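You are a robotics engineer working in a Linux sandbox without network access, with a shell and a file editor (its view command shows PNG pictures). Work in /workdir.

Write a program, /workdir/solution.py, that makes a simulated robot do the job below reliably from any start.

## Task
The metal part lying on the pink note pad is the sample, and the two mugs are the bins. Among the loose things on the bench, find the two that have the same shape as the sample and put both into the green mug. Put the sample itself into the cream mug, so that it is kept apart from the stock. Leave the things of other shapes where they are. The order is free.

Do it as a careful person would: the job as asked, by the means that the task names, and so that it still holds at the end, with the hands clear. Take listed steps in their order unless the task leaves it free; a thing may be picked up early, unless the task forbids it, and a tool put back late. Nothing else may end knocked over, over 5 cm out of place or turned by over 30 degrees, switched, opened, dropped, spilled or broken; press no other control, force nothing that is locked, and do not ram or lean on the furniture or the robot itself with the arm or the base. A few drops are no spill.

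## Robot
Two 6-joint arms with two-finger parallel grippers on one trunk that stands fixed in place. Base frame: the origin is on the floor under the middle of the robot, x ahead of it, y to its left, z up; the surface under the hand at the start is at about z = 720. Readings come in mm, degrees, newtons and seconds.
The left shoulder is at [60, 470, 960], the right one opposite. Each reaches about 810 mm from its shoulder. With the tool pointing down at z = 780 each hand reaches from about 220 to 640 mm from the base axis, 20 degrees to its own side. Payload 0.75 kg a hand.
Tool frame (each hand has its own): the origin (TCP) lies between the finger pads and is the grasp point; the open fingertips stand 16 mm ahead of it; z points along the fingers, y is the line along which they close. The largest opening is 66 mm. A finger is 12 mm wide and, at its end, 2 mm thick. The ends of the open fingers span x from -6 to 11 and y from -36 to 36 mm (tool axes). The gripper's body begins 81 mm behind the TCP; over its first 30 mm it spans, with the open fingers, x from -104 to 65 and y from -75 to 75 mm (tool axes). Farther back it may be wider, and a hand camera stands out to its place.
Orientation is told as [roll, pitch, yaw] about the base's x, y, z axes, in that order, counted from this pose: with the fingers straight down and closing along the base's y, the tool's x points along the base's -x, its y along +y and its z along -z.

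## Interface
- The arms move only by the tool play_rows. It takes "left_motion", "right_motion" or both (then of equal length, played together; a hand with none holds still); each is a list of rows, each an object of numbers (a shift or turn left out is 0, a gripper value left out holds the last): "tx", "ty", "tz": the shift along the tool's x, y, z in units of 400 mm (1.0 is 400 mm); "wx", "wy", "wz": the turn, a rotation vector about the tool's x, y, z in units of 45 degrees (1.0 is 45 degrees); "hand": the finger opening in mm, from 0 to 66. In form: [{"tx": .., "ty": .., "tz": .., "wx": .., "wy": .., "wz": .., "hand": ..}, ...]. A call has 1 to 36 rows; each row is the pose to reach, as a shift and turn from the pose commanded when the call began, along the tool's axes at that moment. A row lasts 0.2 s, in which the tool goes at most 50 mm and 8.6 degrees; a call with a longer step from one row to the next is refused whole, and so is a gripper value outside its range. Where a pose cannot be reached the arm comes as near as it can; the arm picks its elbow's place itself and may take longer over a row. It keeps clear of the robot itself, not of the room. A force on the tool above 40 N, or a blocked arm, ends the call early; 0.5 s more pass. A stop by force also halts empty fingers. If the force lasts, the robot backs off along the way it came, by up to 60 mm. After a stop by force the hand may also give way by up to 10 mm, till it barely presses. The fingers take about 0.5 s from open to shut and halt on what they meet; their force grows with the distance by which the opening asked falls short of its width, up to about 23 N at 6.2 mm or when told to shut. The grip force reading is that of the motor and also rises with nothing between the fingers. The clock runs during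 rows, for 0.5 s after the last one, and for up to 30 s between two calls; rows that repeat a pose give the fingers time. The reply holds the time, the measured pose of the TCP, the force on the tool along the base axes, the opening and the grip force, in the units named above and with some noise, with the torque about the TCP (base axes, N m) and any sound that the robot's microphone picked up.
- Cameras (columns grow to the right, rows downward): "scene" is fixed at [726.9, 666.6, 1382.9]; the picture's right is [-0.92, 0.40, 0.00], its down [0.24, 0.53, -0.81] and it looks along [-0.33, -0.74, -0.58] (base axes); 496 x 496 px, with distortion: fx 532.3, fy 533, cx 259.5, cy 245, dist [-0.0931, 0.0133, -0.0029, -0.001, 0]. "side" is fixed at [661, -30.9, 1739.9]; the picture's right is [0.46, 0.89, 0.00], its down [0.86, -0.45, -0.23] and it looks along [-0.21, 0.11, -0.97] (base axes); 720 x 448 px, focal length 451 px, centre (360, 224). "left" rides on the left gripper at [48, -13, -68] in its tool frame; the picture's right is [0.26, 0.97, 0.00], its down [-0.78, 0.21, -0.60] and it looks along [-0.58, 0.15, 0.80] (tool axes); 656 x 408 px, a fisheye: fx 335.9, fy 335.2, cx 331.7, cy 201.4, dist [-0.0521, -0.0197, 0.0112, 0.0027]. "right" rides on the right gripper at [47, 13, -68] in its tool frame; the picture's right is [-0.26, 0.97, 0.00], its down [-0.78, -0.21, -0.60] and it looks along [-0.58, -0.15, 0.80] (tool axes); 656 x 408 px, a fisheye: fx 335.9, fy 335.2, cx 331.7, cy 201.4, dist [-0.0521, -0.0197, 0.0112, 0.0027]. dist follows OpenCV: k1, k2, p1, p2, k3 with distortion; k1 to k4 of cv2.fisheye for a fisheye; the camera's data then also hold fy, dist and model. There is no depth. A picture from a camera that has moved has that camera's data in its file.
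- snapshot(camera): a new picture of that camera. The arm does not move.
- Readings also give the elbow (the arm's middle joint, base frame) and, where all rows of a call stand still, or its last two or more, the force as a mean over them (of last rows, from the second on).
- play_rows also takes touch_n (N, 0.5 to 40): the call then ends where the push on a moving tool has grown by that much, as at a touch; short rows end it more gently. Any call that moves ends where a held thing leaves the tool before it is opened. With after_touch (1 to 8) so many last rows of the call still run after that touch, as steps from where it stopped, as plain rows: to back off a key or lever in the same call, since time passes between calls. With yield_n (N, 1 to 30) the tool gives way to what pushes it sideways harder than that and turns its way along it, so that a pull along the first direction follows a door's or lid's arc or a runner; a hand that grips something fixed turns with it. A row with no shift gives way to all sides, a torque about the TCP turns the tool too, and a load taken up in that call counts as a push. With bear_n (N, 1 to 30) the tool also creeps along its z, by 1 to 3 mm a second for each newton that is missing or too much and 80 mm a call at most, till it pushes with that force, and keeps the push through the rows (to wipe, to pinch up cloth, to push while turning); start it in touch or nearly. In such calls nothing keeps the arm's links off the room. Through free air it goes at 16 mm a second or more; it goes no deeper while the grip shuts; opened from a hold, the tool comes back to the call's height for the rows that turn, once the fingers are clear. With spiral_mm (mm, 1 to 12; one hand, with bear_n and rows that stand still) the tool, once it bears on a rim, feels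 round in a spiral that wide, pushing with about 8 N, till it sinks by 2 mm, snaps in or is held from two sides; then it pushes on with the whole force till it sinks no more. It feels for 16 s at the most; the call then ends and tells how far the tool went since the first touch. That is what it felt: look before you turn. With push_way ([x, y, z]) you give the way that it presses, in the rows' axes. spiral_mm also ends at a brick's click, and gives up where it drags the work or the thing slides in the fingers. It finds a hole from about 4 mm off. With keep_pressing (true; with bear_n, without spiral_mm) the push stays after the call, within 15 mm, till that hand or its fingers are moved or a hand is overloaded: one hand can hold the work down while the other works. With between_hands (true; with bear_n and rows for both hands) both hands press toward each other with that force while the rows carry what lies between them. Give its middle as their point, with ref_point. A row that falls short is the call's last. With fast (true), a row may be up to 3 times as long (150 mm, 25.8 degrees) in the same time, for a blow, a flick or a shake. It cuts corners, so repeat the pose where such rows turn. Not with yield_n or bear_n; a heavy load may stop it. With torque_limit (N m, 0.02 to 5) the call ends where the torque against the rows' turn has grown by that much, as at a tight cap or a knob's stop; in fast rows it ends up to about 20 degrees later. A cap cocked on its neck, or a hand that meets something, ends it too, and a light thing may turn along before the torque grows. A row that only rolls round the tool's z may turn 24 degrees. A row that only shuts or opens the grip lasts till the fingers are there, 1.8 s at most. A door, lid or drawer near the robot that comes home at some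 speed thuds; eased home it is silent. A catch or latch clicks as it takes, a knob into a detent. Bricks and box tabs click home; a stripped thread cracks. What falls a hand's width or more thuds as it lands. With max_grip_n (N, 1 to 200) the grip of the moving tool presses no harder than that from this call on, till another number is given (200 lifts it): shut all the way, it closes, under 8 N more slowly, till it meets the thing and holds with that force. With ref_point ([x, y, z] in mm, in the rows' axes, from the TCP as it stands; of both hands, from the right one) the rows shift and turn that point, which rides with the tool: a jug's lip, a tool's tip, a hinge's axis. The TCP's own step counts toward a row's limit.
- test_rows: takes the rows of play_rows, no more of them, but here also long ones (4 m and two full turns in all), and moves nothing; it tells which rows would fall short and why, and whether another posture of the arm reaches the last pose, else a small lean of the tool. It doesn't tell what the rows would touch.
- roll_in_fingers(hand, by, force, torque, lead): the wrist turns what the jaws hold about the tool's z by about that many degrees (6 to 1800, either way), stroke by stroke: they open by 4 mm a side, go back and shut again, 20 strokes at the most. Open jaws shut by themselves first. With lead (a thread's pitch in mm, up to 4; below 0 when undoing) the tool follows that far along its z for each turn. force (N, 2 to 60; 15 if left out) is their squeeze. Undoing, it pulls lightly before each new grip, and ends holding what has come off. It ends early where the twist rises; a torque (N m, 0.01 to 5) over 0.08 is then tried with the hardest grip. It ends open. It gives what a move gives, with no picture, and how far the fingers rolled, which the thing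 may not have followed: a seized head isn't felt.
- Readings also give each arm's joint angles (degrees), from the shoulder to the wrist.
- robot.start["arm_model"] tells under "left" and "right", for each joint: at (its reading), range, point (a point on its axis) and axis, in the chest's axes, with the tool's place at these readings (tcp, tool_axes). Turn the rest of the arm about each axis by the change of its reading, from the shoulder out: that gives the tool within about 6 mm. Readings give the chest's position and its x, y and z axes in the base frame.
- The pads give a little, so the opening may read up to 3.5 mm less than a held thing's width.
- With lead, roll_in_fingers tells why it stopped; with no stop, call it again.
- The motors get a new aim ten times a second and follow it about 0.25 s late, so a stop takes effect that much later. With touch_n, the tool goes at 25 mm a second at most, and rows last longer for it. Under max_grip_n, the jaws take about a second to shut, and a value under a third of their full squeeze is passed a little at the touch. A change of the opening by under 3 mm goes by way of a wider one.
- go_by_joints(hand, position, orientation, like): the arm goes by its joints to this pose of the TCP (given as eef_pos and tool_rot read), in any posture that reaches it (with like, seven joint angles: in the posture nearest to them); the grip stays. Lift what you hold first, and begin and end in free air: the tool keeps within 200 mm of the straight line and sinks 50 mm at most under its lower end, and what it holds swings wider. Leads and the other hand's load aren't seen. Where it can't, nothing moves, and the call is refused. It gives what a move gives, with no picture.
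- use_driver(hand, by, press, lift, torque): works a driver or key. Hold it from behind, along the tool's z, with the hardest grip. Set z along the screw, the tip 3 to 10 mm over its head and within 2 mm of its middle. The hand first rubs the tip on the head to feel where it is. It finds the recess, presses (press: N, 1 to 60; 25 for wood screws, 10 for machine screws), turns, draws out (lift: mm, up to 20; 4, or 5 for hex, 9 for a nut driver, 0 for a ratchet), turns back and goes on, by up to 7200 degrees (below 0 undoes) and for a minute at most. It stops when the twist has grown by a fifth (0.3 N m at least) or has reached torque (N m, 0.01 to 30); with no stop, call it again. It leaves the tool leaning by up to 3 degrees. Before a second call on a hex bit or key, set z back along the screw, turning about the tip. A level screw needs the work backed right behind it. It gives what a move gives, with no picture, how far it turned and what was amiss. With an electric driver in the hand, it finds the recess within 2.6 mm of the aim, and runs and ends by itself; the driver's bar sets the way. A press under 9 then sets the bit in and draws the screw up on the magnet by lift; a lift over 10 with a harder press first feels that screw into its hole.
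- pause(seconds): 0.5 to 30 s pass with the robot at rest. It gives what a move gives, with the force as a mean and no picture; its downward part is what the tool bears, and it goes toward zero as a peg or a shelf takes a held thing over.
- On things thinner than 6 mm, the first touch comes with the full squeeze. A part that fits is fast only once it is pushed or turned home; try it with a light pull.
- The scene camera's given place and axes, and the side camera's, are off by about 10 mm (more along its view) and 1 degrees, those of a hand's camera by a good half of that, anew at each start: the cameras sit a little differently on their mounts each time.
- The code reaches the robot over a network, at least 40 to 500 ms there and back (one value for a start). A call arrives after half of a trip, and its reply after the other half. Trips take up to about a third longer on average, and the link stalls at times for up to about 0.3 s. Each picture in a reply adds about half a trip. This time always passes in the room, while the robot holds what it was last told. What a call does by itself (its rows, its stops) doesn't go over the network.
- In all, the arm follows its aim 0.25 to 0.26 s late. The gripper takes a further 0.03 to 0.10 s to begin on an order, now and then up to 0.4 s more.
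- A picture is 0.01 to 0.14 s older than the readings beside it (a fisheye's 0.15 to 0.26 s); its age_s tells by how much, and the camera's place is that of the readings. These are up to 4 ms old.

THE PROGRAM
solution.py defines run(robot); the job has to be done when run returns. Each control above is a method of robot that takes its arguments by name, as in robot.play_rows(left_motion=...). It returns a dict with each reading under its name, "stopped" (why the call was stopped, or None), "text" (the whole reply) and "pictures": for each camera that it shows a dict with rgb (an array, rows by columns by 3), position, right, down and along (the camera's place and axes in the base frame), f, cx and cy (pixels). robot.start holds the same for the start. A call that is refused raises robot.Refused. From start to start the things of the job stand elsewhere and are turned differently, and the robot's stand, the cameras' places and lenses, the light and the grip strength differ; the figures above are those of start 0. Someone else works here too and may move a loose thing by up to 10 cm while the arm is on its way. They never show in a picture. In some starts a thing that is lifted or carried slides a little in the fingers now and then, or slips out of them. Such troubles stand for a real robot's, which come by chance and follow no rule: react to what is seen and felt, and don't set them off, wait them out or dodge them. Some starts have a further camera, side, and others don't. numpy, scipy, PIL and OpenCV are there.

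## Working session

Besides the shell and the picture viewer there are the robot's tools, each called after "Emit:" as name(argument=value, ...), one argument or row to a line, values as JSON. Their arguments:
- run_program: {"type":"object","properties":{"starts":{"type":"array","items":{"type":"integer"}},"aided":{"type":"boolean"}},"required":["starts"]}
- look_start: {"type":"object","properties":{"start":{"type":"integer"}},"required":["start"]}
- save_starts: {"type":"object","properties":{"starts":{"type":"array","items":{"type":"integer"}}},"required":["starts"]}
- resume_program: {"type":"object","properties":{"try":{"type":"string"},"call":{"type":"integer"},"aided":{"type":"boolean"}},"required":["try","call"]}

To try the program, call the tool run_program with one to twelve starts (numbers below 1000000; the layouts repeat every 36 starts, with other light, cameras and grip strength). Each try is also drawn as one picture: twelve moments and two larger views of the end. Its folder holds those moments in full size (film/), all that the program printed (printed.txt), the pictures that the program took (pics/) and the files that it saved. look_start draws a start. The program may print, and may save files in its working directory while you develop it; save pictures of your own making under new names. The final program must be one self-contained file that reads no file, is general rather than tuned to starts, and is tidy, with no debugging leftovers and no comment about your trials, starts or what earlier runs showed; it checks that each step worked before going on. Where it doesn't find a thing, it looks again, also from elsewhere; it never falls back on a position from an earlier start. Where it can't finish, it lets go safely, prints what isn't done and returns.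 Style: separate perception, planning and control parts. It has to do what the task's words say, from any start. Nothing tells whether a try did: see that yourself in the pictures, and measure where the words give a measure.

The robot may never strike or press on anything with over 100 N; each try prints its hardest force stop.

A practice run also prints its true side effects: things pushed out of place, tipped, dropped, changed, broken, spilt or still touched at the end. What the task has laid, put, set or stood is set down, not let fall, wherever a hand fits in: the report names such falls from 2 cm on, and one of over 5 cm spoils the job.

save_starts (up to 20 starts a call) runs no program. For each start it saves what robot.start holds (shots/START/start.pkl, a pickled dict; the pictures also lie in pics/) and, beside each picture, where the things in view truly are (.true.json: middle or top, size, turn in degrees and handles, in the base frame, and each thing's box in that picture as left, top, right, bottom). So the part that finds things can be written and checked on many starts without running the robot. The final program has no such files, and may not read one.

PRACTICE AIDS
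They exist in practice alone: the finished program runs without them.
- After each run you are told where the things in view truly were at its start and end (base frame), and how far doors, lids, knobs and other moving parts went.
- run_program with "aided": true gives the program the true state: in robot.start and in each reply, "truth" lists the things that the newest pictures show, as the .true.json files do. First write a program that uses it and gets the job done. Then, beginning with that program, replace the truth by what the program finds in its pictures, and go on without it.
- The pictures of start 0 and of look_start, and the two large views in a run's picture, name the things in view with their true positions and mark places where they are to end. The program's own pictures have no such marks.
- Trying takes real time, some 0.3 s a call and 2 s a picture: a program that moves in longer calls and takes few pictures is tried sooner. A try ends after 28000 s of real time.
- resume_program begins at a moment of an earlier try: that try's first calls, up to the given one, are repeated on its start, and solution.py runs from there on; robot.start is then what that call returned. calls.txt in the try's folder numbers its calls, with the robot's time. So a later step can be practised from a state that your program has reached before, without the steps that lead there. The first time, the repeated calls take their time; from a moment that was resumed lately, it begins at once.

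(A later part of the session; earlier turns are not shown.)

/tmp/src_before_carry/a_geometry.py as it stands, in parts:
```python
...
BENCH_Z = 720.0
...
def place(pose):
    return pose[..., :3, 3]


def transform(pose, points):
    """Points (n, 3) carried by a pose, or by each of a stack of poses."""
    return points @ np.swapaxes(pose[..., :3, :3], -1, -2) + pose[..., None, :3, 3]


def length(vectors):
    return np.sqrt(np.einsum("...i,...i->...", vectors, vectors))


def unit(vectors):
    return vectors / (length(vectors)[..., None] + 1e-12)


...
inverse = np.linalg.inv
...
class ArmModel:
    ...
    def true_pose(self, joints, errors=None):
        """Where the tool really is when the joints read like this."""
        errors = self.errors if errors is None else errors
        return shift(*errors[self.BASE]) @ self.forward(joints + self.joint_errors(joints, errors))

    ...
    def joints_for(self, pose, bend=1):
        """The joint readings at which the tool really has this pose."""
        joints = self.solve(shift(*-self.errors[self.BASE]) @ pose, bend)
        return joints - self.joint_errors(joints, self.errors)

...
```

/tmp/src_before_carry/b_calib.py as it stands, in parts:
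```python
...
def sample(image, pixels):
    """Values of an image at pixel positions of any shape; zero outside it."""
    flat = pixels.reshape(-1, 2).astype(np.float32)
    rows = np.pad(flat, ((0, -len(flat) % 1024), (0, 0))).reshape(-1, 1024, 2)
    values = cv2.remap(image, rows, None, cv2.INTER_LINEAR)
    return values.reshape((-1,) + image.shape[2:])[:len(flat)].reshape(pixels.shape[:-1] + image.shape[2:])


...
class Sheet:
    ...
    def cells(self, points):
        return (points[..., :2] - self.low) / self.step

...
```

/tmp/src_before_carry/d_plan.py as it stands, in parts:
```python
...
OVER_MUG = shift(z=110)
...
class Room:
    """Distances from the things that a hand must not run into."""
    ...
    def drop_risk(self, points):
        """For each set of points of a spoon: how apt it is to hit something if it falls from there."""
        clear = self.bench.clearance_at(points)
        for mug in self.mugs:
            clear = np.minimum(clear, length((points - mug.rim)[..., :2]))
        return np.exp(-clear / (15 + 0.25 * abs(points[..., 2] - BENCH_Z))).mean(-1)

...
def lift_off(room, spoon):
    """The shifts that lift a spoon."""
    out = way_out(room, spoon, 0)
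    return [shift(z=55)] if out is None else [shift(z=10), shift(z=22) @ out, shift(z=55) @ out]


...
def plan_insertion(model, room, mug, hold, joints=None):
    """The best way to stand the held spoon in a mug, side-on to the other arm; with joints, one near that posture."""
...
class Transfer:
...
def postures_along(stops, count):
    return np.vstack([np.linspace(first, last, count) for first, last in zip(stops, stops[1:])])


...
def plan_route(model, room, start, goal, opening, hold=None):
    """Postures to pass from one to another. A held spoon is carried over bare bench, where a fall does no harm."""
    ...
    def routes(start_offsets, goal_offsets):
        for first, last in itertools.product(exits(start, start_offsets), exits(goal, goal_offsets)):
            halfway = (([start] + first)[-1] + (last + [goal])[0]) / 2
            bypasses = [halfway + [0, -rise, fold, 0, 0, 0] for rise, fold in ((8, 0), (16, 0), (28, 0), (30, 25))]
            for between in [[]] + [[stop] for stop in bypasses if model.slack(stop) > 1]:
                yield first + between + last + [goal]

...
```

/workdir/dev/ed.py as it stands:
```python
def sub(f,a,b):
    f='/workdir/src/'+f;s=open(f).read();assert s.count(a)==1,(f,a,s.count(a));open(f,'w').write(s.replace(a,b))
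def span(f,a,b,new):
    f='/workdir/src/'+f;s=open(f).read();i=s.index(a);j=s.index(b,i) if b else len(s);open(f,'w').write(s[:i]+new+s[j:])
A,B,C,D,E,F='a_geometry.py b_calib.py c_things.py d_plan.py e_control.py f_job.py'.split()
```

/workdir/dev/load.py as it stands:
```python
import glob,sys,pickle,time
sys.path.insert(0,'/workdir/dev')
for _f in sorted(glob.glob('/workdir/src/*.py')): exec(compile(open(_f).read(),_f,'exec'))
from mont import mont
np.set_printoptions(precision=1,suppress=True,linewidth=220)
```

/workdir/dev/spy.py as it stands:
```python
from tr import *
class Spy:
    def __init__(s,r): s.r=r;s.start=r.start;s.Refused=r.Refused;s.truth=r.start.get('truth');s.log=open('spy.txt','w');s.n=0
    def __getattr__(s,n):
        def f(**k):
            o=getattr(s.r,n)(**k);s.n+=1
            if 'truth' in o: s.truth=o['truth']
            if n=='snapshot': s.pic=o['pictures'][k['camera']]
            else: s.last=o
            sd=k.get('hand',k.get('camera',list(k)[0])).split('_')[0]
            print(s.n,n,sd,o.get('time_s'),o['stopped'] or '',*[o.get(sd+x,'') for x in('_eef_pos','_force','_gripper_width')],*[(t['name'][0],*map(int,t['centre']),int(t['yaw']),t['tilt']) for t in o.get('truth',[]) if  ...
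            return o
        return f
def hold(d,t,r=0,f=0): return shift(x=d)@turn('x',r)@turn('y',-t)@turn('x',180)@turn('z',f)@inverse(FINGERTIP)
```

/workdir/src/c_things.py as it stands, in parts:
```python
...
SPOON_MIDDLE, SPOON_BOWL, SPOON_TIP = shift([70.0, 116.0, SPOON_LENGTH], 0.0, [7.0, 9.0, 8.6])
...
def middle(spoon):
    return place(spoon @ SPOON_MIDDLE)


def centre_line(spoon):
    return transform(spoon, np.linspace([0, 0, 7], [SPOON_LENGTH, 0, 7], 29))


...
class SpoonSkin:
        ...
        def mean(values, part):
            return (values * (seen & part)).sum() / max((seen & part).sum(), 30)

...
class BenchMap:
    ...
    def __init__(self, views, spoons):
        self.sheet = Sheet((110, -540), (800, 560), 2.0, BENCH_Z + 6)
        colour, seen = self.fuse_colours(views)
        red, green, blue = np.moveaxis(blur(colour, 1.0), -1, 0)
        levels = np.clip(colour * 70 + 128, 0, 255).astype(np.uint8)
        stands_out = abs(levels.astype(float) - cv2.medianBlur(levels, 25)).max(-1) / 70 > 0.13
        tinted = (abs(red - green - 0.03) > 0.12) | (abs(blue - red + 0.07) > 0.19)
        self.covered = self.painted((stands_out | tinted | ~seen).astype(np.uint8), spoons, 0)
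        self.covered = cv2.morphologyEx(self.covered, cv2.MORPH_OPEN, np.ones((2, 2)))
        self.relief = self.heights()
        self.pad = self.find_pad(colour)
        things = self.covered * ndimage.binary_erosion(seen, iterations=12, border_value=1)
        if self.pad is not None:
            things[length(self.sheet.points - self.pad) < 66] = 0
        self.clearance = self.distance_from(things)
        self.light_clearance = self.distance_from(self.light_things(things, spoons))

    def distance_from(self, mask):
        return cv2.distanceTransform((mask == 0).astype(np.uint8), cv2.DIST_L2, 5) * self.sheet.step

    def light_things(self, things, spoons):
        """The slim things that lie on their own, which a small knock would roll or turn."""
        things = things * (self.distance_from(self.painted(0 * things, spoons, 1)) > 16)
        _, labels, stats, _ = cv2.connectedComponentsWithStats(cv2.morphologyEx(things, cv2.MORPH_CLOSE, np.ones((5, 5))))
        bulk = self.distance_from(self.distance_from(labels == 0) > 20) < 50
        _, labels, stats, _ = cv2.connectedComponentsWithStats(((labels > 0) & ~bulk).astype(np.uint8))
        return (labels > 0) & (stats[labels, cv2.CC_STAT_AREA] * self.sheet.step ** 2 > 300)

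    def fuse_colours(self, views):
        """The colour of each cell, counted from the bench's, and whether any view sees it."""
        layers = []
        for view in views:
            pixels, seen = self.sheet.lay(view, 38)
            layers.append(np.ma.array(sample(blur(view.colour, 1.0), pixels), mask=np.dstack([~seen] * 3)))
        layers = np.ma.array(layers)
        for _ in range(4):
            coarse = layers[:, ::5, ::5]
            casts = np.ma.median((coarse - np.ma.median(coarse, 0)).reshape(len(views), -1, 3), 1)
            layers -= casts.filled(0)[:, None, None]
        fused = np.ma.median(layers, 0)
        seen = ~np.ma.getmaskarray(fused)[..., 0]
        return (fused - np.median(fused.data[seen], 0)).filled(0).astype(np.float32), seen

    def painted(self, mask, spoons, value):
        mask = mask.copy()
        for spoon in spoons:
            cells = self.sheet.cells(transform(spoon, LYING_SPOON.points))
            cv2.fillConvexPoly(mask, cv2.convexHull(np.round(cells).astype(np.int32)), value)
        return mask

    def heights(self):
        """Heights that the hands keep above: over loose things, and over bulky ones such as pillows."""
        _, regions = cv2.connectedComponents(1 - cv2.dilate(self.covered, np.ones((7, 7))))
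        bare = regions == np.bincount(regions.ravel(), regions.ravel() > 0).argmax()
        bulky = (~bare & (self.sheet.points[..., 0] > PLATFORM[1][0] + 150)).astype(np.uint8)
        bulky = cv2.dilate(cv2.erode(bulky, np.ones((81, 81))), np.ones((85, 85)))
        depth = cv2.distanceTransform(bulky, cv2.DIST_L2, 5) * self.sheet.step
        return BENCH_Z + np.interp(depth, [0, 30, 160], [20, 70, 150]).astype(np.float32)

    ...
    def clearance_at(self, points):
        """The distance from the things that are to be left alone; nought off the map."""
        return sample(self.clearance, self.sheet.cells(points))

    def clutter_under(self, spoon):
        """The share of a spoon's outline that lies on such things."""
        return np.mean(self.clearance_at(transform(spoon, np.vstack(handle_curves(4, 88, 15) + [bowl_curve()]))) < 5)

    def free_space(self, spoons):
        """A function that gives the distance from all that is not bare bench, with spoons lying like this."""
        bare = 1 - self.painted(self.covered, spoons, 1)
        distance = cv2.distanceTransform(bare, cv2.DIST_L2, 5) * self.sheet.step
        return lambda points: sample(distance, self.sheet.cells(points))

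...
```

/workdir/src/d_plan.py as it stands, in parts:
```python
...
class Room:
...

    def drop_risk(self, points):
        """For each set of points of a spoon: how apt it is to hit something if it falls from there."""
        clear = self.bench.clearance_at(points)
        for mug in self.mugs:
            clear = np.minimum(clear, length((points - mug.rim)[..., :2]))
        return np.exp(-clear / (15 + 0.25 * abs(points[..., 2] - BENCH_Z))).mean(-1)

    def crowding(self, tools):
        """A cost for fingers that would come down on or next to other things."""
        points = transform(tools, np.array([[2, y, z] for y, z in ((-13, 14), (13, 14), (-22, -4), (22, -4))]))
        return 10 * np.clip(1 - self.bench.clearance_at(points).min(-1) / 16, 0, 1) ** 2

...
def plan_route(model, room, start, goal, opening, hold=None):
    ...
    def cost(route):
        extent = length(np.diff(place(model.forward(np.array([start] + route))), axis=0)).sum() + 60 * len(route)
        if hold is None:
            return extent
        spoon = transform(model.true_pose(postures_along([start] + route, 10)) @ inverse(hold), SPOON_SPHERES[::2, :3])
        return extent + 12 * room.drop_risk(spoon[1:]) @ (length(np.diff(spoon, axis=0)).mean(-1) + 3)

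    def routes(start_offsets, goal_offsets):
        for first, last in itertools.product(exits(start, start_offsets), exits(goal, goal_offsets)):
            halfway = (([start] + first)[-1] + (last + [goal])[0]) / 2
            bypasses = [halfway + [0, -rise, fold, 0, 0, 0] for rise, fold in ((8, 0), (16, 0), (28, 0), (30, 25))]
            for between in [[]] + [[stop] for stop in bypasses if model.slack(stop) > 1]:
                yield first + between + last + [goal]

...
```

View /workdir/dev/m1.png

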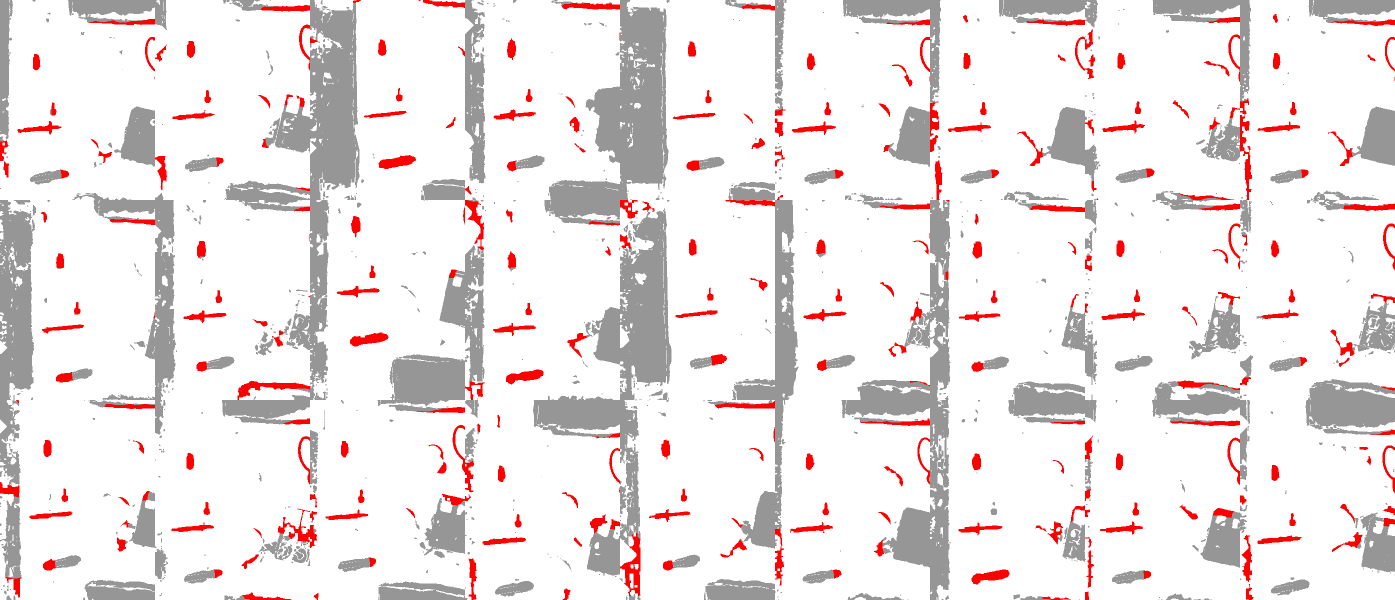

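```bash
cd /workdir/dev; python - <<'E'
from ed import *
sub(C,"        self.light_clearance = self.distance_from(self.light_things(things, spoons))\n","        self.roller_clearance = self.distance_from(self.rollers(things))\n")
span(C,"    def light_things","    def fuse_colours",'''    def rollers(self, things):
        """A mask of the long, slim things, such as pens, which roll at a small knock."""
        mask = np.zeros_like(things)
        for outline in cv2.findContours(cv2.dilate(things, np.ones((3, 3))), cv2.RETR_EXTERNAL,
                                        cv2.CHAIN_APPROX_SIMPLE)[0]:
            short, long = np.sort(cv2.minAreaRect(outline)[1]) * self.sheet.step
            if long > 120 and short < 0.4 * long:
                cv2.fillPoly(mask, [outline], 1)
        return mask

''')
sub(C,'''    def clutter_under''','''    def roller_clearance_at(self, points):
        return sample(self.roller_clearance, self.sheet.cells(points))

    def clutter_under''')
sub(C,'''        bare = 1 - self.painted(self.covered, spoons, 1)
        distance = cv2.distanceTransform(bare, cv2.DIST_L2, 5) * self.sheet.step
''','''        distance = self.distance_from(self.painted(self.covered, spoons, 1))
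''')
sub(C,'''        depth = cv2.distanceTransform(bulky, cv2.DIST_L2, 5) * self.sheet.step
''','''        depth = self.distance_from(1 - bulky)
''')
E
rm carry.pkl; python t_carry.py | head -1; python - <<'E'
from tr import *
C=pickle.load(open('carry.pkl','rb'));D={c[0]:c for c in C};ims=[]
for c in D.values():
    B=c[3];im=np.full(B.clearance.shape+(3,),255,np.uint8);im[B.clearance==0]=150;im[B.roller_clearance==0]=(0,0,255);ims.append(cv2.resize(im[90:490,:310],None,fx=.4,fy=.4,interpolation=3))
print([int(np.mean(c[3].roller_clearance_at(c[8])<10)*100) for c in D.values()])
ims+=[ims[0]*0]*(-len(ims)%9);cv2.imwrite('m1.png',np.vstack([np.hstack(ims[i:i+9]) for i in range(0,len(ims),9)]))
E
```

```text
103 94 stops 2.0851063829787235 t 0.4652731418609619
[100, 100, 100, 100, 100, 100, 100, 100, 100, 100, 100, 96, 100, 100, 100, 100, 100, 100, 100, 100, 100, 100, 100, 100, 100, 100, 100]
```

View /workdir/dev/m1.png

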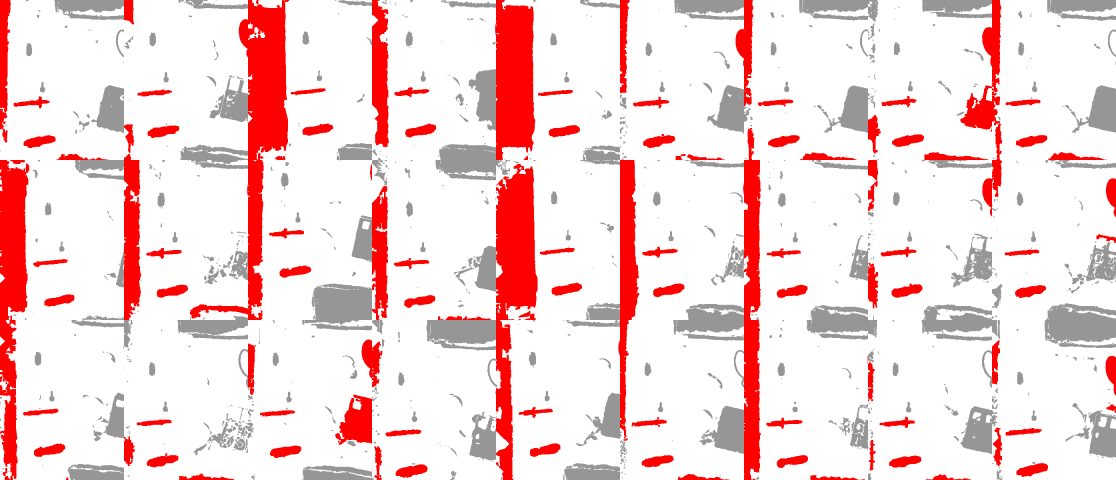

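```bash
cd /workdir/dev; cat > t_carry2.py <<'E'
from t_carry import *
C=pickle.load(open('carry.pkl','rb'));out=[];T=[];N=[];Ls=[]
def risk(c,route,j):
    r,n,M,B,mugs,col,tool,h,P,sp=c;S=M.true_pose(postures_along([j]+route,20))@inverse(h);bowl=place(S@SPOON_BOWL);H=bowl[:,2:]-720;back=-unit(S[:,:3,0]*[1,1,0])
    pts=np.linspace(bowl-20*back,bowl+back*(116+.8*H*np.clip(-S[:,2,:1]/.35,0,1)),15,axis=1);ds=length(np.diff(middle(S),axis=0));d=B.roller_clearance_at(pts).min(-1)
    w=ds*(np.cumsum(ds)<300);return np.exp(-d/(12+.15*H[:,0]))[1:]@w/300,np.exp(-d/(12+.15*H[:,0]))[1:]@ds/300,ds.sum()
for c in C:
    r,n,M,B,mugs,col,tool,h,P,sp=c
    if col=='cream' and n%3: continue
    room=Room(B,mugs.values());j=M.joints_for(lift_off(room,sp)[-1]@tool);I=plan_insertion(M,room,mugs[col],h,j)
    if not np.isfinite(I.cost): continue
    t=time.time();route=plan_route(M,room,j,M.joints_for(OVER_MUG@I.tool,I.bend),6,h);T.append(time.time()-t)
    if route is None: print('none');continue
    out.append(risk(c,route,j));N.append(len(route))
    if r[9:] in('133','27') and n in(131,179): print(r,np.round(np.array(out[-1])*[100,100,1]))
print(len(out),np.mean(out,0)*[100,100,1],'stops %.1f t %.1f %.1f'%(np.mean(N),np.mean(T),max(T)))
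E
python t_carry2.py; python - <<'E'
from ed import *
span(D,"    def drop_risk","    def crowding",'''    def drop_risk(self, spoons):
        """How apt a spoon is to do harm if it falls from each of these poses; a tilted one skids toward its handle."""
        bowl, back = place(spoons @ SPOON_BOWL), -unit(spoons[..., :3, 0] * [1, 1, 0])
        height = abs(bowl[..., 2:] - BENCH_Z)
        skid = 0.8 * height * np.clip(-3 * spoons[..., 2, :1], 0, 1)
        points = np.linspace(bowl - 20 * back, bowl + (116 + skid) * back, 8, axis=-2)
        scatter = 15 + 0.2 * height
        return (np.exp(-self.bench.roller_clearance_at(points) / scatter).max(-1)
                + 0.25 * np.exp(-self.bench.clearance_at(points) / scatter).mean(-1))

''')
span(D,"        spoon = transform(model.true_pose(postures_along","    def routes(",'''        spoons = model.true_pose(postures_along([start] + route, 10)) @ inverse(hold)
        steps = length(np.diff(centre_line(spoons), axis=0)).mean(-1)
        return extent + 20 * room.drop_risk(spoons[1:]) @ (steps + 3)

''')
E
python t_carry2.py
```

```text
024_start133 [ 38.  38. 284.]
014_start27 [ 40.  41. 306.]
88 [ 20.5  22.3 318.8] stops 2.1 t 0.4 0.5
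024_start133 [ 17.  18. 365.]
014_start27 [ 22.  24. 395.]
88 [ 14.7  17.1 353.6] stops 2.2 t 0.5 0.7
```

```bash
cd /workdir && ls && cat dev/build.sh && wc -l src/*.py && cat dev/sol_dev.py && ls runs | tail -5
```

```text
dev
pics
runs
shots
solution.py
src
start0
#!/bin/bash
cd /workdir; cat src/*.py > solution.py
python - <<'P'
import ast,re
s=open('/workdir/solution.py').read();t=ast.parse(s)
for i,l in enumerate(s.splitlines(),1):
    if len(l)>120: print('long',i,len(l))
    if l!=l.rstrip(): print('trail',i)
names=set()
for n in ast.walk(t):
    if isinstance(n,(ast.FunctionDef,ast.ClassDef)): names.add(n.name)
    if isinstance(n,ast.Name) and isinstance(n.ctx,ast.Store): names.add(n.id)
    if isinstance(n,ast.Attribute) and isinstance(n.ctx,ast.Store): names.add(n.attr)
    if isinstance(n,ast.alias): names.add((n.asname or n.name))
    if isinstance(n,ast.arg): names.add(n.arg)
print('unused',[n for n in names if len(re.findall(r'\b'+n+r'\b',s))<2])
print('4blank',len(re.findall(r'\n\n\n\n',s)),'lines',len(s.splitlines()))
P
  213 src/a_geometry.py
  309 src/b_calib.py
  511 src/c_things.py
  410 src/d_plan.py
  138 src/e_control.py
  406 src/f_job.py
 1987 total
import sys; sys.path.insert(0,'/workdir/dev')
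from harness import harness as run
024_start131
024_start132
024_start133
024_start134
024_start136
```

```bash
cd /workdir && cat src/a_geometry.py src/b_calib.py
```

```text
"""Put the two spoons that match the sample into the green mug and the sample into the cream mug.

Parts: geometry, arm model, perception, planning, control, and the job that ties them together.
Lengths are in mm and angles in degrees. A pose is a 4 x 4 matrix in the base frame.
"""
import copy
import itertools
from dataclasses import dataclass, field, replace

import cv2
import numpy as np
from scipy import ndimage, sparse
from scipy.optimize import least_squares, linear_sum_assignment
from scipy.sparse.csgraph import connected_components
from scipy.sparse.linalg import spsolve
from scipy.spatial.transform import Rotation

SIDES = ("left", "right")
BENCH_Z = 720.0
FULL_OPENING = 66.0
# Two corners of the slab that the arms stand on.
PLATFORM = (np.array([-400.0, -700.0, 770.0]), np.array([175.0, 700.0, 834.0]))


# ======================================================================================
# Geometry
# ======================================================================================

def shift(x=0.0, y=0.0, z=0.0):
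    """A pure shift; arrays give a stack of poses."""
    offset = np.stack(np.broadcast_arrays(x, y, z), -1)
    pose = np.tile(np.eye(4), offset.shape[:-1] + (1, 1))
    pose[..., :3, 3] = offset
    return pose


def turn(axis, angle):
    """A pure turn about "x", "y" or "z"; an array gives a stack of poses."""
    i, j = {"x": (1, 2), "y": (2, 0), "z": (0, 1)}[axis]
    angle = np.radians(angle)
    pose = np.tile(np.eye(4), np.shape(angle) + (1, 1))
    pose[..., i, i] = pose[..., j, j] = np.cos(angle)
    pose[..., j, i] = np.sin(angle)
    pose[..., i, j] = -np.sin(angle)
    return pose


def make_pose(position, axes):
    pose = shift(*np.moveaxis(np.asarray(position, float), -1, 0))
    pose[..., :3, :3] = axes
    return pose


def nudge(values):
    """The pose given by a shift and a rotation vector, six numbers in all."""
    return make_pose(values[:3], Rotation.from_rotvec(values[3:], degrees=True).as_matrix())


def turn_vector(pose):
    return Rotation.from_matrix(pose[..., :3, :3]).as_rotvec(degrees=True)


def place(pose):
    return pose[..., :3, 3]


def transform(pose, points):
    """Points (n, 3) carried by a pose, or by each of a stack of poses."""
    return points @ np.swapaxes(pose[..., :3, :3], -1, -2) + pose[..., None, :3, 3]


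def length(vectors):
    return np.sqrt(np.einsum("...i,...i->...", vectors, vectors))


def unit(vectors):
    return vectors / (length(vectors)[..., None] + 1e-12)


def bearing_of(vectors):
    return np.degrees(np.arctan2(vectors[..., 1], vectors[..., 0]))


def combinations(*values):
    """Every combination of the given values, as one flat array for each."""
    return [grid.ravel() for grid in np.meshgrid(*values, indexing="ij")]


inverse = np.linalg.inv
FINGERS_DOWN = turn("y", 180)


def pose_from_reading(position, angles):
    return make_pose(position, Rotation.from_euler("xyz", angles, degrees=True).as_matrix()) @ FINGERS_DOWN


def reading_angles(pose):
    return Rotation.from_matrix((pose @ FINGERS_DOWN)[:3, :3]).as_euler("xyz", degrees=True)


# ======================================================================================
# Arm model
# ======================================================================================

class ArmModel:
    """Kinematics of one arm, with the errors that calibration finds in its readings.

    Joints: waist, shoulder, elbow, forearm roll, wrist pitch and wrist roll.
    """

    USED = [0, 1, 3, 4, 5, 6]
    # The errors and how large each may be: joint zeros, sag, place of the base, seat of the camera.
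    ZERO, SAG, BASE, SEAT = slice(0, 6), slice(6, 10), slice(10, 13), slice(13, 19)
    SPREAD = np.array([1.2, 0.6, 0.6, 3, 3, 3] + [0.25] * 4 + [1.5] * 3 + [0.5, 0.5, 0.7, 0.25, 0.25, 0.25])

    def __init__(self, start, side):
        model = start["arm_model"][side]
        chest = np.array(start["chest position"])
        points = np.array(model["point"]) + chest
        self.side = side
        self.outward = 1 if side == "left" else -1
        self.shoulder = points[1]
        upper = points[3] - points[1]
        self.upper, self.fore = length(upper), length(points[5] - points[3])
        self.hand = length(np.array(model["tcp"]) + chest - points[5])
        self.signs = np.array([-self.outward, 1, 1, -self.outward, 1, -self.outward])
        ahead = turn("z", self.signs[0] * model["at"][0])[:3, 0]
        self.crook = np.degrees(np.arctan2(upper @ ahead, upper[2])) - model["at"][1]
        self.limits = np.sort(np.array(model["range"])[self.USED] * self.signs[:, None]).T
        self.errors = np.zeros(len(self.SPREAD))
        self.mount = inverse(self.read_pose(start)) @ camera_pose(start["pictures"][side])

    def read_joints(self, reply):
        return np.array(reply[self.side + "_joint angles"])[self.USED] * self.signs

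    def read_pose(self, reply):
        return pose_from_reading(reply[self.side + "_eef_pos"], reply[self.side + "_tool_rot"])

    def robot_joints(self, joints):
        return np.insert(joints * self.signs, 2, 0.0).tolist()

    def frames(self, joints):
        """Poses of the elbow, the wrist and the tool."""
        q = np.moveaxis(joints, -1, 0)
        elbow = (shift(*self.shoulder) @ turn("z", q[0]) @ turn("y", q[1] + self.crook)
                 @ shift(z=self.upper))
        wrist = elbow @ turn("y", q[2] - self.crook) @ shift(z=self.fore) @ turn("z", q[3])
        return elbow, wrist, wrist @ turn("y", q[4]) @ turn("z", q[5]) @ shift(z=self.hand)

    def forward(self, joints):
        return self.frames(joints)[2]

    def solve(self, pose, bend=1):
        """Joints that read as this pose, the wrist bent to the given sign; NaN out of reach."""
        wrist = place(pose) - self.hand * pose[..., :3, 2] - self.shoulder
        cosine = (length(wrist) ** 2 - self.upper ** 2 - self.fore ** 2) / (2 * self.upper * self.fore)
        elbow = np.arccos(np.where(abs(cosine) < 1, cosine, np.nan))
        lean = np.degrees(np.arctan2(length(wrist[..., :2]), wrist[..., 2])
                          - np.arctan2(self.fore * np.sin(elbow), self.upper + self.fore * np.cos(elbow)))
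        elbow = np.degrees(elbow)
        waist = np.degrees(np.arctan2(wrist[..., 1], wrist[..., 0]))
        rest = turn("y", -lean - elbow) @ turn("z", -waist) @ pose
        hand = np.degrees([np.arctan2(bend * rest[..., 1, 2], bend * rest[..., 0, 2]),
                           bend * np.arccos(np.clip(rest[..., 2, 2], -1, 1)),
                           np.arctan2(bend * rest[..., 2, 1], -bend * rest[..., 2, 0])])
        return np.stack([waist, lean - self.crook, elbow + self.crook, *hand], -1)

    def levers(self, joints):
        """Lever of the arm's weight about the shoulder, elbow, forearm roll and wrist pitch."""
        elbow, wrist, tool = self.frames(joints)
        weight = place(wrist) + 90 * tool[..., :3, 2]

        def lever(point, pivot, axis):
            return np.cross(point - pivot, axis)[..., 2]

        across = elbow[..., :3, 1]
        return np.stack([lever(weight, self.shoulder, across) + 0.8 * lever(place(elbow), self.shoulder, across),
                         lever(weight, place(elbow), across),
                         lever(weight, place(wrist), wrist[..., :3, 2]),
                         lever(weight, place(wrist), wrist[..., :3, 1])], -1)

    def joint_errors(self, joints, errors):
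        sag = np.zeros(np.shape(joints))
        sag[..., 1:5] = errors[self.SAG] * self.levers(joints) / [500, 300, 90, 90]
        return errors[self.ZERO] + sag

    def true_pose(self, joints, errors=None):
        """Where the tool really is when the joints read like this."""
        errors = self.errors if errors is None else errors
        return shift(*errors[self.BASE]) @ self.forward(joints + self.joint_errors(joints, errors))

    def true_camera(self, joints, errors=None):
        errors = self.errors if errors is None else errors
        return self.true_pose(joints, errors) @ nudge(errors[self.SEAT]) @ self.mount

    def joints_for(self, pose, bend=1):
        """The joint readings at which the tool really has this pose."""
        joints = self.solve(shift(*-self.errors[self.BASE]) @ pose, bend)
        return joints - self.joint_errors(joints, self.errors)

    def exact_joints(self, reply):
        """The joint readings, their rounding taken out by the finer reading of the tool's place."""
        rounded = self.read_joints(reply)
        solved = self.solve(self.read_pose(reply), 1 if rounded[4] >= 0 else -1)
        return solved if np.all(abs(solved - rounded) < 1) else rounded

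    def slack(self, joints):
        """Distance of the joints from their nearest limit; negative out of reach."""
        room = np.minimum(joints - self.limits[0], self.limits[1] - joints)
        room[..., 2] = joints[..., 2] - self.crook - 10
        return np.nan_to_num(room.min(-1), nan=-1.0)


# ======================================================================================
# Perception: pictures and calibration
# ======================================================================================

# One finger in the tool frame, y counted from its inner face: outline edges and convex pieces.
FINGER_EDGES = np.array([[[19.64, 21.87, -37.6], [7.63, 1.47, 17.41]],
                         [[7.95, 0.2, 17.4], [-2.06, -0.47, 15.68]],
                         [[-1.84, -0.29, 15.68], [-26.05, 6.37, -53.36]]])
FINGER_PIECES = [
    np.array([[-1.8, -0.3, 15.7], [-26, 6.4, -53], [7.6, 1.5, 17.5], [19.6, 22, -38], [7.7, 0.3, 17.5],
              [19.4, 5, -39], [-19, 27, -53]]),
    np.array([[x, y, z] for y in (6.0, 33.0) for x, z in
              [(19, -39), (26, -44), (28, -50), (25, -57), (16, -64), (11, -90), (-23, -90), (-23, -53)]])]
PALM = np.array(combinations((-32, 32), (-75, 75), (-70, -200)), float).T


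def camera_pose(picture):
    axes = np.array([picture["right"], picture["down"], picture["along"]], float).T
    return make_pose(picture["position"], Rotation.from_matrix(axes).as_matrix())


def sample(image, pixels):
    """Values of an image at pixel positions of any shape; zero outside it."""
    flat = pixels.reshape(-1, 2).astype(np.float32)
    rows = np.pad(flat, ((0, -len(flat) % 1024), (0, 0))).reshape(-1, 1024, 2)
    values = cv2.remap(image, rows, None, cv2.INTER_LINEAR)
    return values.reshape((-1,) + image.shape[2:])[:len(flat)].reshape(pixels.shape[:-1] + image.shape[2:])


def blur(image, sigma):
    return cv2.GaussianBlur(image, (0, 0), sigma)


def gradient(image):
    """Slopes along columns and rows, in a new last axis."""
    return np.stack([cv2.Scharr(image, -1, 1, 0), cv2.Scharr(image, -1, 0, 1)], -1) / 32


def edge_field(colour, mask):
    """Edge directions as doubled-angle vectors: of length near 1 on clear edges, near 0 in the grain."""
    across, down = np.moveaxis(gradient(blur(colour, 0.8)), -1, 0)
    xx, yy, xy = (np.einsum("ijk,ijk->ij", a, b) for a, b in ((across, across), (down, down), (across, down)))
    grain = np.percentile((xx + yy)[mask > 0][::7], 35) if mask.any() else 0
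    return np.stack([xx - yy, 2 * xy], -1) * (mask / (xx + yy + 12 * grain + 1e-3))[..., None].astype(np.float32)


class Lens:
    """The fisheye lens of a hand camera."""

    def __init__(self, picture):
        self.focal = np.array([picture["f"], picture["fy"]])
        self.centre = np.array([picture["cx"], picture["cy"]])
        self.series = list(picture["dist"])[::-1] + [1.0]
        self.shape = picture["rgb"].shape[:2]

    def project(self, points):
        radius = length(points[..., :2]) + 1e-9
        angle = np.minimum(np.arctan2(radius, points[..., 2]), 1.5)
        scale = angle * np.polyval(self.series, angle ** 2) / radius
        return points[..., :2] * scale[..., None] * self.focal + self.centre

    def field(self):
        """The part of the picture inside the lens's dark border."""
        rows, columns = np.indices(self.shape)
        inside = np.hypot(columns - self.centre[0], rows - self.centre[1]) < 0.51 * self.shape[1]
        return cv2.erode(inside.astype(np.uint8), np.ones((5, 5)), borderValue=0)

    def hide(self, mask, corners):
        """Clear from a mask what a convex body, given in the camera's frame, covers."""
        steps = np.linspace(0, 1, 7)[:, None, None, None]
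        points = (corners[:, None] * steps + corners[None] * (1 - steps)).reshape(-1, 3)
        points = points[points[:, 2] > 1]
        if len(points):
            cv2.fillConvexPoly(mask, cv2.convexHull(self.project(points).astype(np.int32)), 0)


def finger_pieces(opening):
    return [(piece + [0, opening / 2, 0]) * [1, sign, 1] for piece in FINGER_PIECES for sign in (-1, 1)]


class View:
    """One picture of a hand camera, in logarithms, where light and colour cast only add."""

    def __init__(self, picture, model, joints, opening):
        self.rgb = np.asarray(picture["rgb"])
        self.colour = np.log(self.rgb.astype(np.float32) + 12)
        self.lens = Lens(picture)
        self.model, self.joints, self.opening = model, joints, opening
        self.mouth = None
        self.locate()
        self.cast = np.median(self.colour[self.free > 0][::11], 0)

    def locate(self):
        """Work out, with the present calibration, the camera's pose and what the fingers leave free."""
        self.pose = self.model.true_camera(self.joints)
        self.free = self.lens.field()
        tool = self.pose @ inverse(self.model.mount)
        self.cover([transform(tool, piece) for piece in finger_pieces(self.opening)])

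    def cover(self, bodies):
        uncovered = np.ones(self.lens.shape, np.uint8)
        for corners in bodies:
            self.lens.hide(uncovered, transform(inverse(self.pose), corners))
        self.free = (self.free * cv2.erode(uncovered, np.ones((9, 9)))).astype(np.float32)
        self.edges = []

    def past(self, bodies, mouth=None):
        """This view without what convex bodies cover, or a wall below a round mouth (middle, radius)."""
        view = copy.copy(self)
        view.mouth = mouth
        view.cover(bodies)
        return view

    def project(self, points):
        return self.lens.project((points - place(self.pose)) @ self.pose[:3, :3])

    def sees(self, points, pixels):
        """Whether points are in the picture and hidden neither by the fingers nor by the platform."""
        rise = place(self.pose) - points
        overhang = PLATFORM[1] - points
        behind = (overhang[..., 0] > 0) & (overhang[..., 0] * rise[..., 2] > overhang[..., 2] * rise[..., 0])
        if self.mouth:
            offset = points - self.mouth[0]
            crossing = offset - rise * offset[..., 2:] / rise[..., 2:]
            behind |= (offset[..., 2] < 0) & (length(crossing) > self.mouth[1])
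        return (sample(self.free, pixels) > 0.99) & ~behind

    def edge_support(self, points, tangents, tolerance):
        """How clearly edges run along the tangents, within so many mm of the points; and which are seen."""
        if not self.edges:
            self.edges = [edge_field(self.colour, self.free)]
            for _ in range(4):
                self.edges.append(cv2.pyrDown(self.edges[-1]))
        distance = length(points.reshape(-1, 3).mean(0) - place(self.pose))
        level = int(np.clip(np.round(np.log2(tolerance * self.lens.focal[0] / distance / 0.7)), 0, 4))
        pixels = self.project(points)
        x, y = np.moveaxis(unit(self.project(points + tangents) - pixels), -1, 0)
        edges, seen = sample(self.edges[level], pixels / 2 ** level), self.sees(points, pixels)
        return (edges[..., 0] * (y * y - x * x) - edges[..., 1] * 2 * x * y) * seen, seen


class Sheet:
    """A level grid on which views are laid out: columns run along x and rows along y."""

    def __init__(self, low, high, step, height):
        self.low, self.step, self.height = np.array(low, float), step, height
        x, y = np.meshgrid(np.arange(low[0], high[0], step), np.arange(low[1], high[1], step))
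        self.points = np.stack([x, y, np.full(x.shape, height)], -1)

    def cells(self, points):
        return (points[..., :2] - self.low) / self.step

    def position(self, cells):
        flat = self.low + np.asarray(cells) * self.step
        return np.concatenate([flat, np.full(flat.shape[:-1] + (1,), self.height)], -1)

    def lay(self, view, flattest=30):
        """The pixel of each cell in a view, and whether the view sees that cell steeply enough."""
        pixels = view.project(self.points)
        steep = unit(place(view.pose) - self.points)[..., 2] > np.sin(np.radians(flattest))
        return pixels, steep & view.sees(self.points, pixels)


WORK_AREA = ((110, -470), (900, 470))


def fit_mount(views):
    """The camera's pose on the hand, from the outline of the open fingers in its pictures."""
    lens, given = views[0].lens, views[0].model.mount
    mean = np.mean([view.rgb.astype(np.float32).mean(-1) for view in views], 0)
    field = lens.field().astype(np.float32)
    points, tangents = [], []
    for (first, last), count in zip(FINGER_EDGES + [0, views[0].opening / 2, 0], (20, 8, 20)):
        for sign in (-1, 1):
            points.append(np.linspace(first, last, count + 2)[1:-1] * [1, sign, 1])
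            tangents.append(np.tile(sign * unit(last - first) * [1, sign, 1], (count, 1)))
    points, tangents = np.vstack(points), np.vstack(tangents)

    def outline(mount):
        pixels = lens.project(transform(inverse(mount), points))
        along = unit(lens.project(transform(inverse(mount), points + tangents)) - pixels)
        return pixels, along[..., ::-1] * [-1, 1]

    lateral = np.arange(-12.0, 12.1)
    mounts = given @ shift(*combinations(lateral, lateral, np.arange(-19.5, 20, 1.5)))
    pixels, outward = outline(mounts)
    slopes = gradient(blur(np.log(mean + 12), 2.5)) * field[..., None]
    rise = (sample(slopes, pixels) * outward).sum(-1)
    mount = mounts[np.tanh(rise / 0.03).mean(-1).argmax()]

    slopes = gradient(blur(mean, 0.8))
    offset = np.r_[place(inverse(given) @ mount), 0, 0, 0]
    for span in (7, 4, 2.5):
        pixels, outward = outline(given @ nudge(offset))
        probes = pixels[:, None] + np.arange(-span, span + 0.01, 0.25)[:, None] * outward[:, None]
        rise = np.maximum((sample(slopes, probes) * outward[:, None]).sum(-1), 1e-3) ** 4
        edge = (probes * rise[..., None]).sum(1) / rise.sum(1)[:, None]
        seen = sample(field, probes).min(1) > 0.99

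        def misfit(values):
            gaps = ((outline(given @ nudge(values))[0] - edge) * outward).sum(-1)[seen]
            return np.r_[gaps, 2 * values / [5, 5, 8, 0.5, 0.5, 0.5]]

        offset = least_squares(misfit, offset, loss="soft_l1").x
    return given @ nudge(offset)


def landmarks(view):
    """Distinct spots of the bench in a view: rough places, camera rays and descriptors."""
    sheet = Sheet(*WORK_AREA, 1.0, BENCH_Z + 5)
    pixels, seen = sheet.lay(view)
    weight = seen.astype(np.float32)
    grey = sample(view.colour.mean(-1), pixels)
    grey -= cv2.blur(grey * weight, (75, 75)) / (cv2.blur(weight, (75, 75)) + 1e-3)
    image = np.clip(grey * weight * 110 + 128, 0, 255).astype(np.uint8)
    sift = cv2.SIFT_create(contrastThreshold=0.015, edgeThreshold=8)
    spots = sift.detect(image, cv2.erode(seen.astype(np.uint8), np.ones((15, 15))))
    spots = {tuple(np.round(spot.pt)): spot for spot in spots if spot.size < 25}.values()
    spots = sorted(spots, key=lambda spot: -spot.response)[:500]
    if len(spots) < 8:
        return None
    for spot in spots:
        spot.angle = 0
    spots, descriptors = sift.compute(image, spots)
    places = sheet.position([spot.pt for spot in spots])
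    return places, unit(transform(inverse(view.pose), places)), descriptors


def match_landmarks(first, second):
    """Index pairs of the spots that two views have in common."""
    near = (length(first[0][:, None] - second[0][None]) < 110).astype(np.uint8)
    pairs = np.array([(found[0].queryIdx, found[0].trainIdx)
                      for found in cv2.BFMatcher().knnMatch(first[2], second[2], 2, near)
                      if len(found) == 2 and found[0].distance < 0.75 * found[1].distance], int).reshape(-1, 2)
    if len(pairs) < 8:
        return pairs[:0]
    _, agree = cv2.findHomography(first[0][pairs[:, 0], :2], second[0][pairs[:, 1], :2], cv2.RANSAC, 5)
    return pairs[agree.ravel() > 0] if agree is not None and agree.sum() >= 7 else pairs[:0]


def link_views(views):
    """Sightings of spots that several views share: view index, spot index, rough place and ray."""
    found = [(index, marks) for index, marks in enumerate(map(landmarks, views)) if marks]
    starts = np.cumsum([0] + [len(marks[0]) for _, marks in found])
    links = np.vstack([np.zeros((0, 2), int)] + [match_landmarks(found[i][1], found[j][1]) + starts[[i, j]]
                                                 for i, j in itertools.combinations(range(len(found)), 2)])
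    if not len(links):
        return None
    graph = sparse.coo_matrix((np.ones(len(links)), links.T), shape=(starts[-1],) * 2)
    spot = connected_components(graph, directed=False)[1]
    seen_in = np.repeat([index for index, _ in found], np.diff(starts))
    keep = np.bincount(spot)[spot] >= 2
    places, rays = (np.vstack([marks[k] for _, marks in found])[keep] for k in (0, 1))
    return seen_in[keep], np.unique(spot[keep], return_inverse=True)[1], places, rays


def adjust_bundle(models, views, sightings):
    """Bundle adjustment of both arms' errors; gives the number of sightings that fit, for each view."""
    seen_in, spot, places, rays = sightings
    spots = np.array([np.median(places[spot == index], 0) for index in range(spot.max() + 1)])
    size, count = len(ArmModel.SPREAD), len(spot)
    owner = np.array([models.index(view.model) for view in views])
    joints = np.array([view.joints for view in views])
    columns = np.hstack([owner[seen_in, None] * size + np.arange(size), 2 * size + spot[:, None] * 3 + np.arange(3)])
    indices = (np.repeat(np.arange(3 * count), size + 3), np.repeat(columns, 3, 0).ravel())
    focal = views[0].lens.focal[0]
    for step in range(16):
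        cameras, effects = np.zeros((len(views), 4, 4)), np.zeros((len(views), size, 6))
        for index, model in enumerate(models):
            own = owner == index
            cameras[own] = model.true_camera(joints[own])
            for k, change in enumerate(np.eye(size) * 0.01):
                moved = model.true_camera(joints[own], model.errors + change)
                effects[own, k] = np.hstack([place(moved) - place(cameras[own]),
                                             np.radians(turn_vector(moved @ inverse(cameras[own])))]) / 0.01
        lines = spots[spot] - place(cameras)[seen_in]
        expected, observed = unit(lines), np.einsum("nij,nj->ni", cameras[seen_in, :3, :3], rays)
        misses = (expected - observed) * focal
        weight = 1 / np.hypot(1, length(misses) / max(1.0, 30 * 0.6 ** step))
        by_spot = (np.eye(3) - expected[:, :, None] * expected[:, None]) / length(lines)[:, None, None]
        by_error = -effects[seen_in, :, :3] @ by_spot - np.cross(effects[seen_in, :, 3:], observed[:, None])
        entries = np.concatenate([np.swapaxes(by_error, 1, 2), by_spot], 2) * (focal * weight)[:, None, None]
        jacobian = sparse.csr_matrix((entries.ravel(), indices))
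        heights = spots[:, 2] - np.median(spots[:, 2])
        strays = np.r_[models[0].errors, models[1].errors, np.outer(heights, [0, 0, 1]).ravel()]
        stiffness = np.r_[np.tile(ArmModel.SPREAD, 2), np.tile([1e3, 1e3, 100], len(spots))] ** -2.0
        change = spsolve((jacobian.T @ jacobian + sparse.diags(stiffness)).tocsc(),
                         -jacobian.T @ (misses * weight[:, None]).ravel() - stiffness * strays)
        for index, model in enumerate(models):
            model.errors += change[index * size:(index + 1) * size]
        spots += change[2 * size:].reshape(-1, 3)
    return np.bincount(seen_in[length(misses) < 1.5], minlength=len(views))


def calibrate(models, views):
    """Find the arms' errors from what their views have in common; tells whether most views then agree."""
    for model in models:
        model.errors[:] = 0
    for view in views:
        view.locate()
    sightings = link_views(views)
    if sightings is None:
        return False
    fitting = adjust_bundle(models, views, sightings)
    for view in views:
        view.locate()
    return np.mean(fitting >= 5) > 0.5
```

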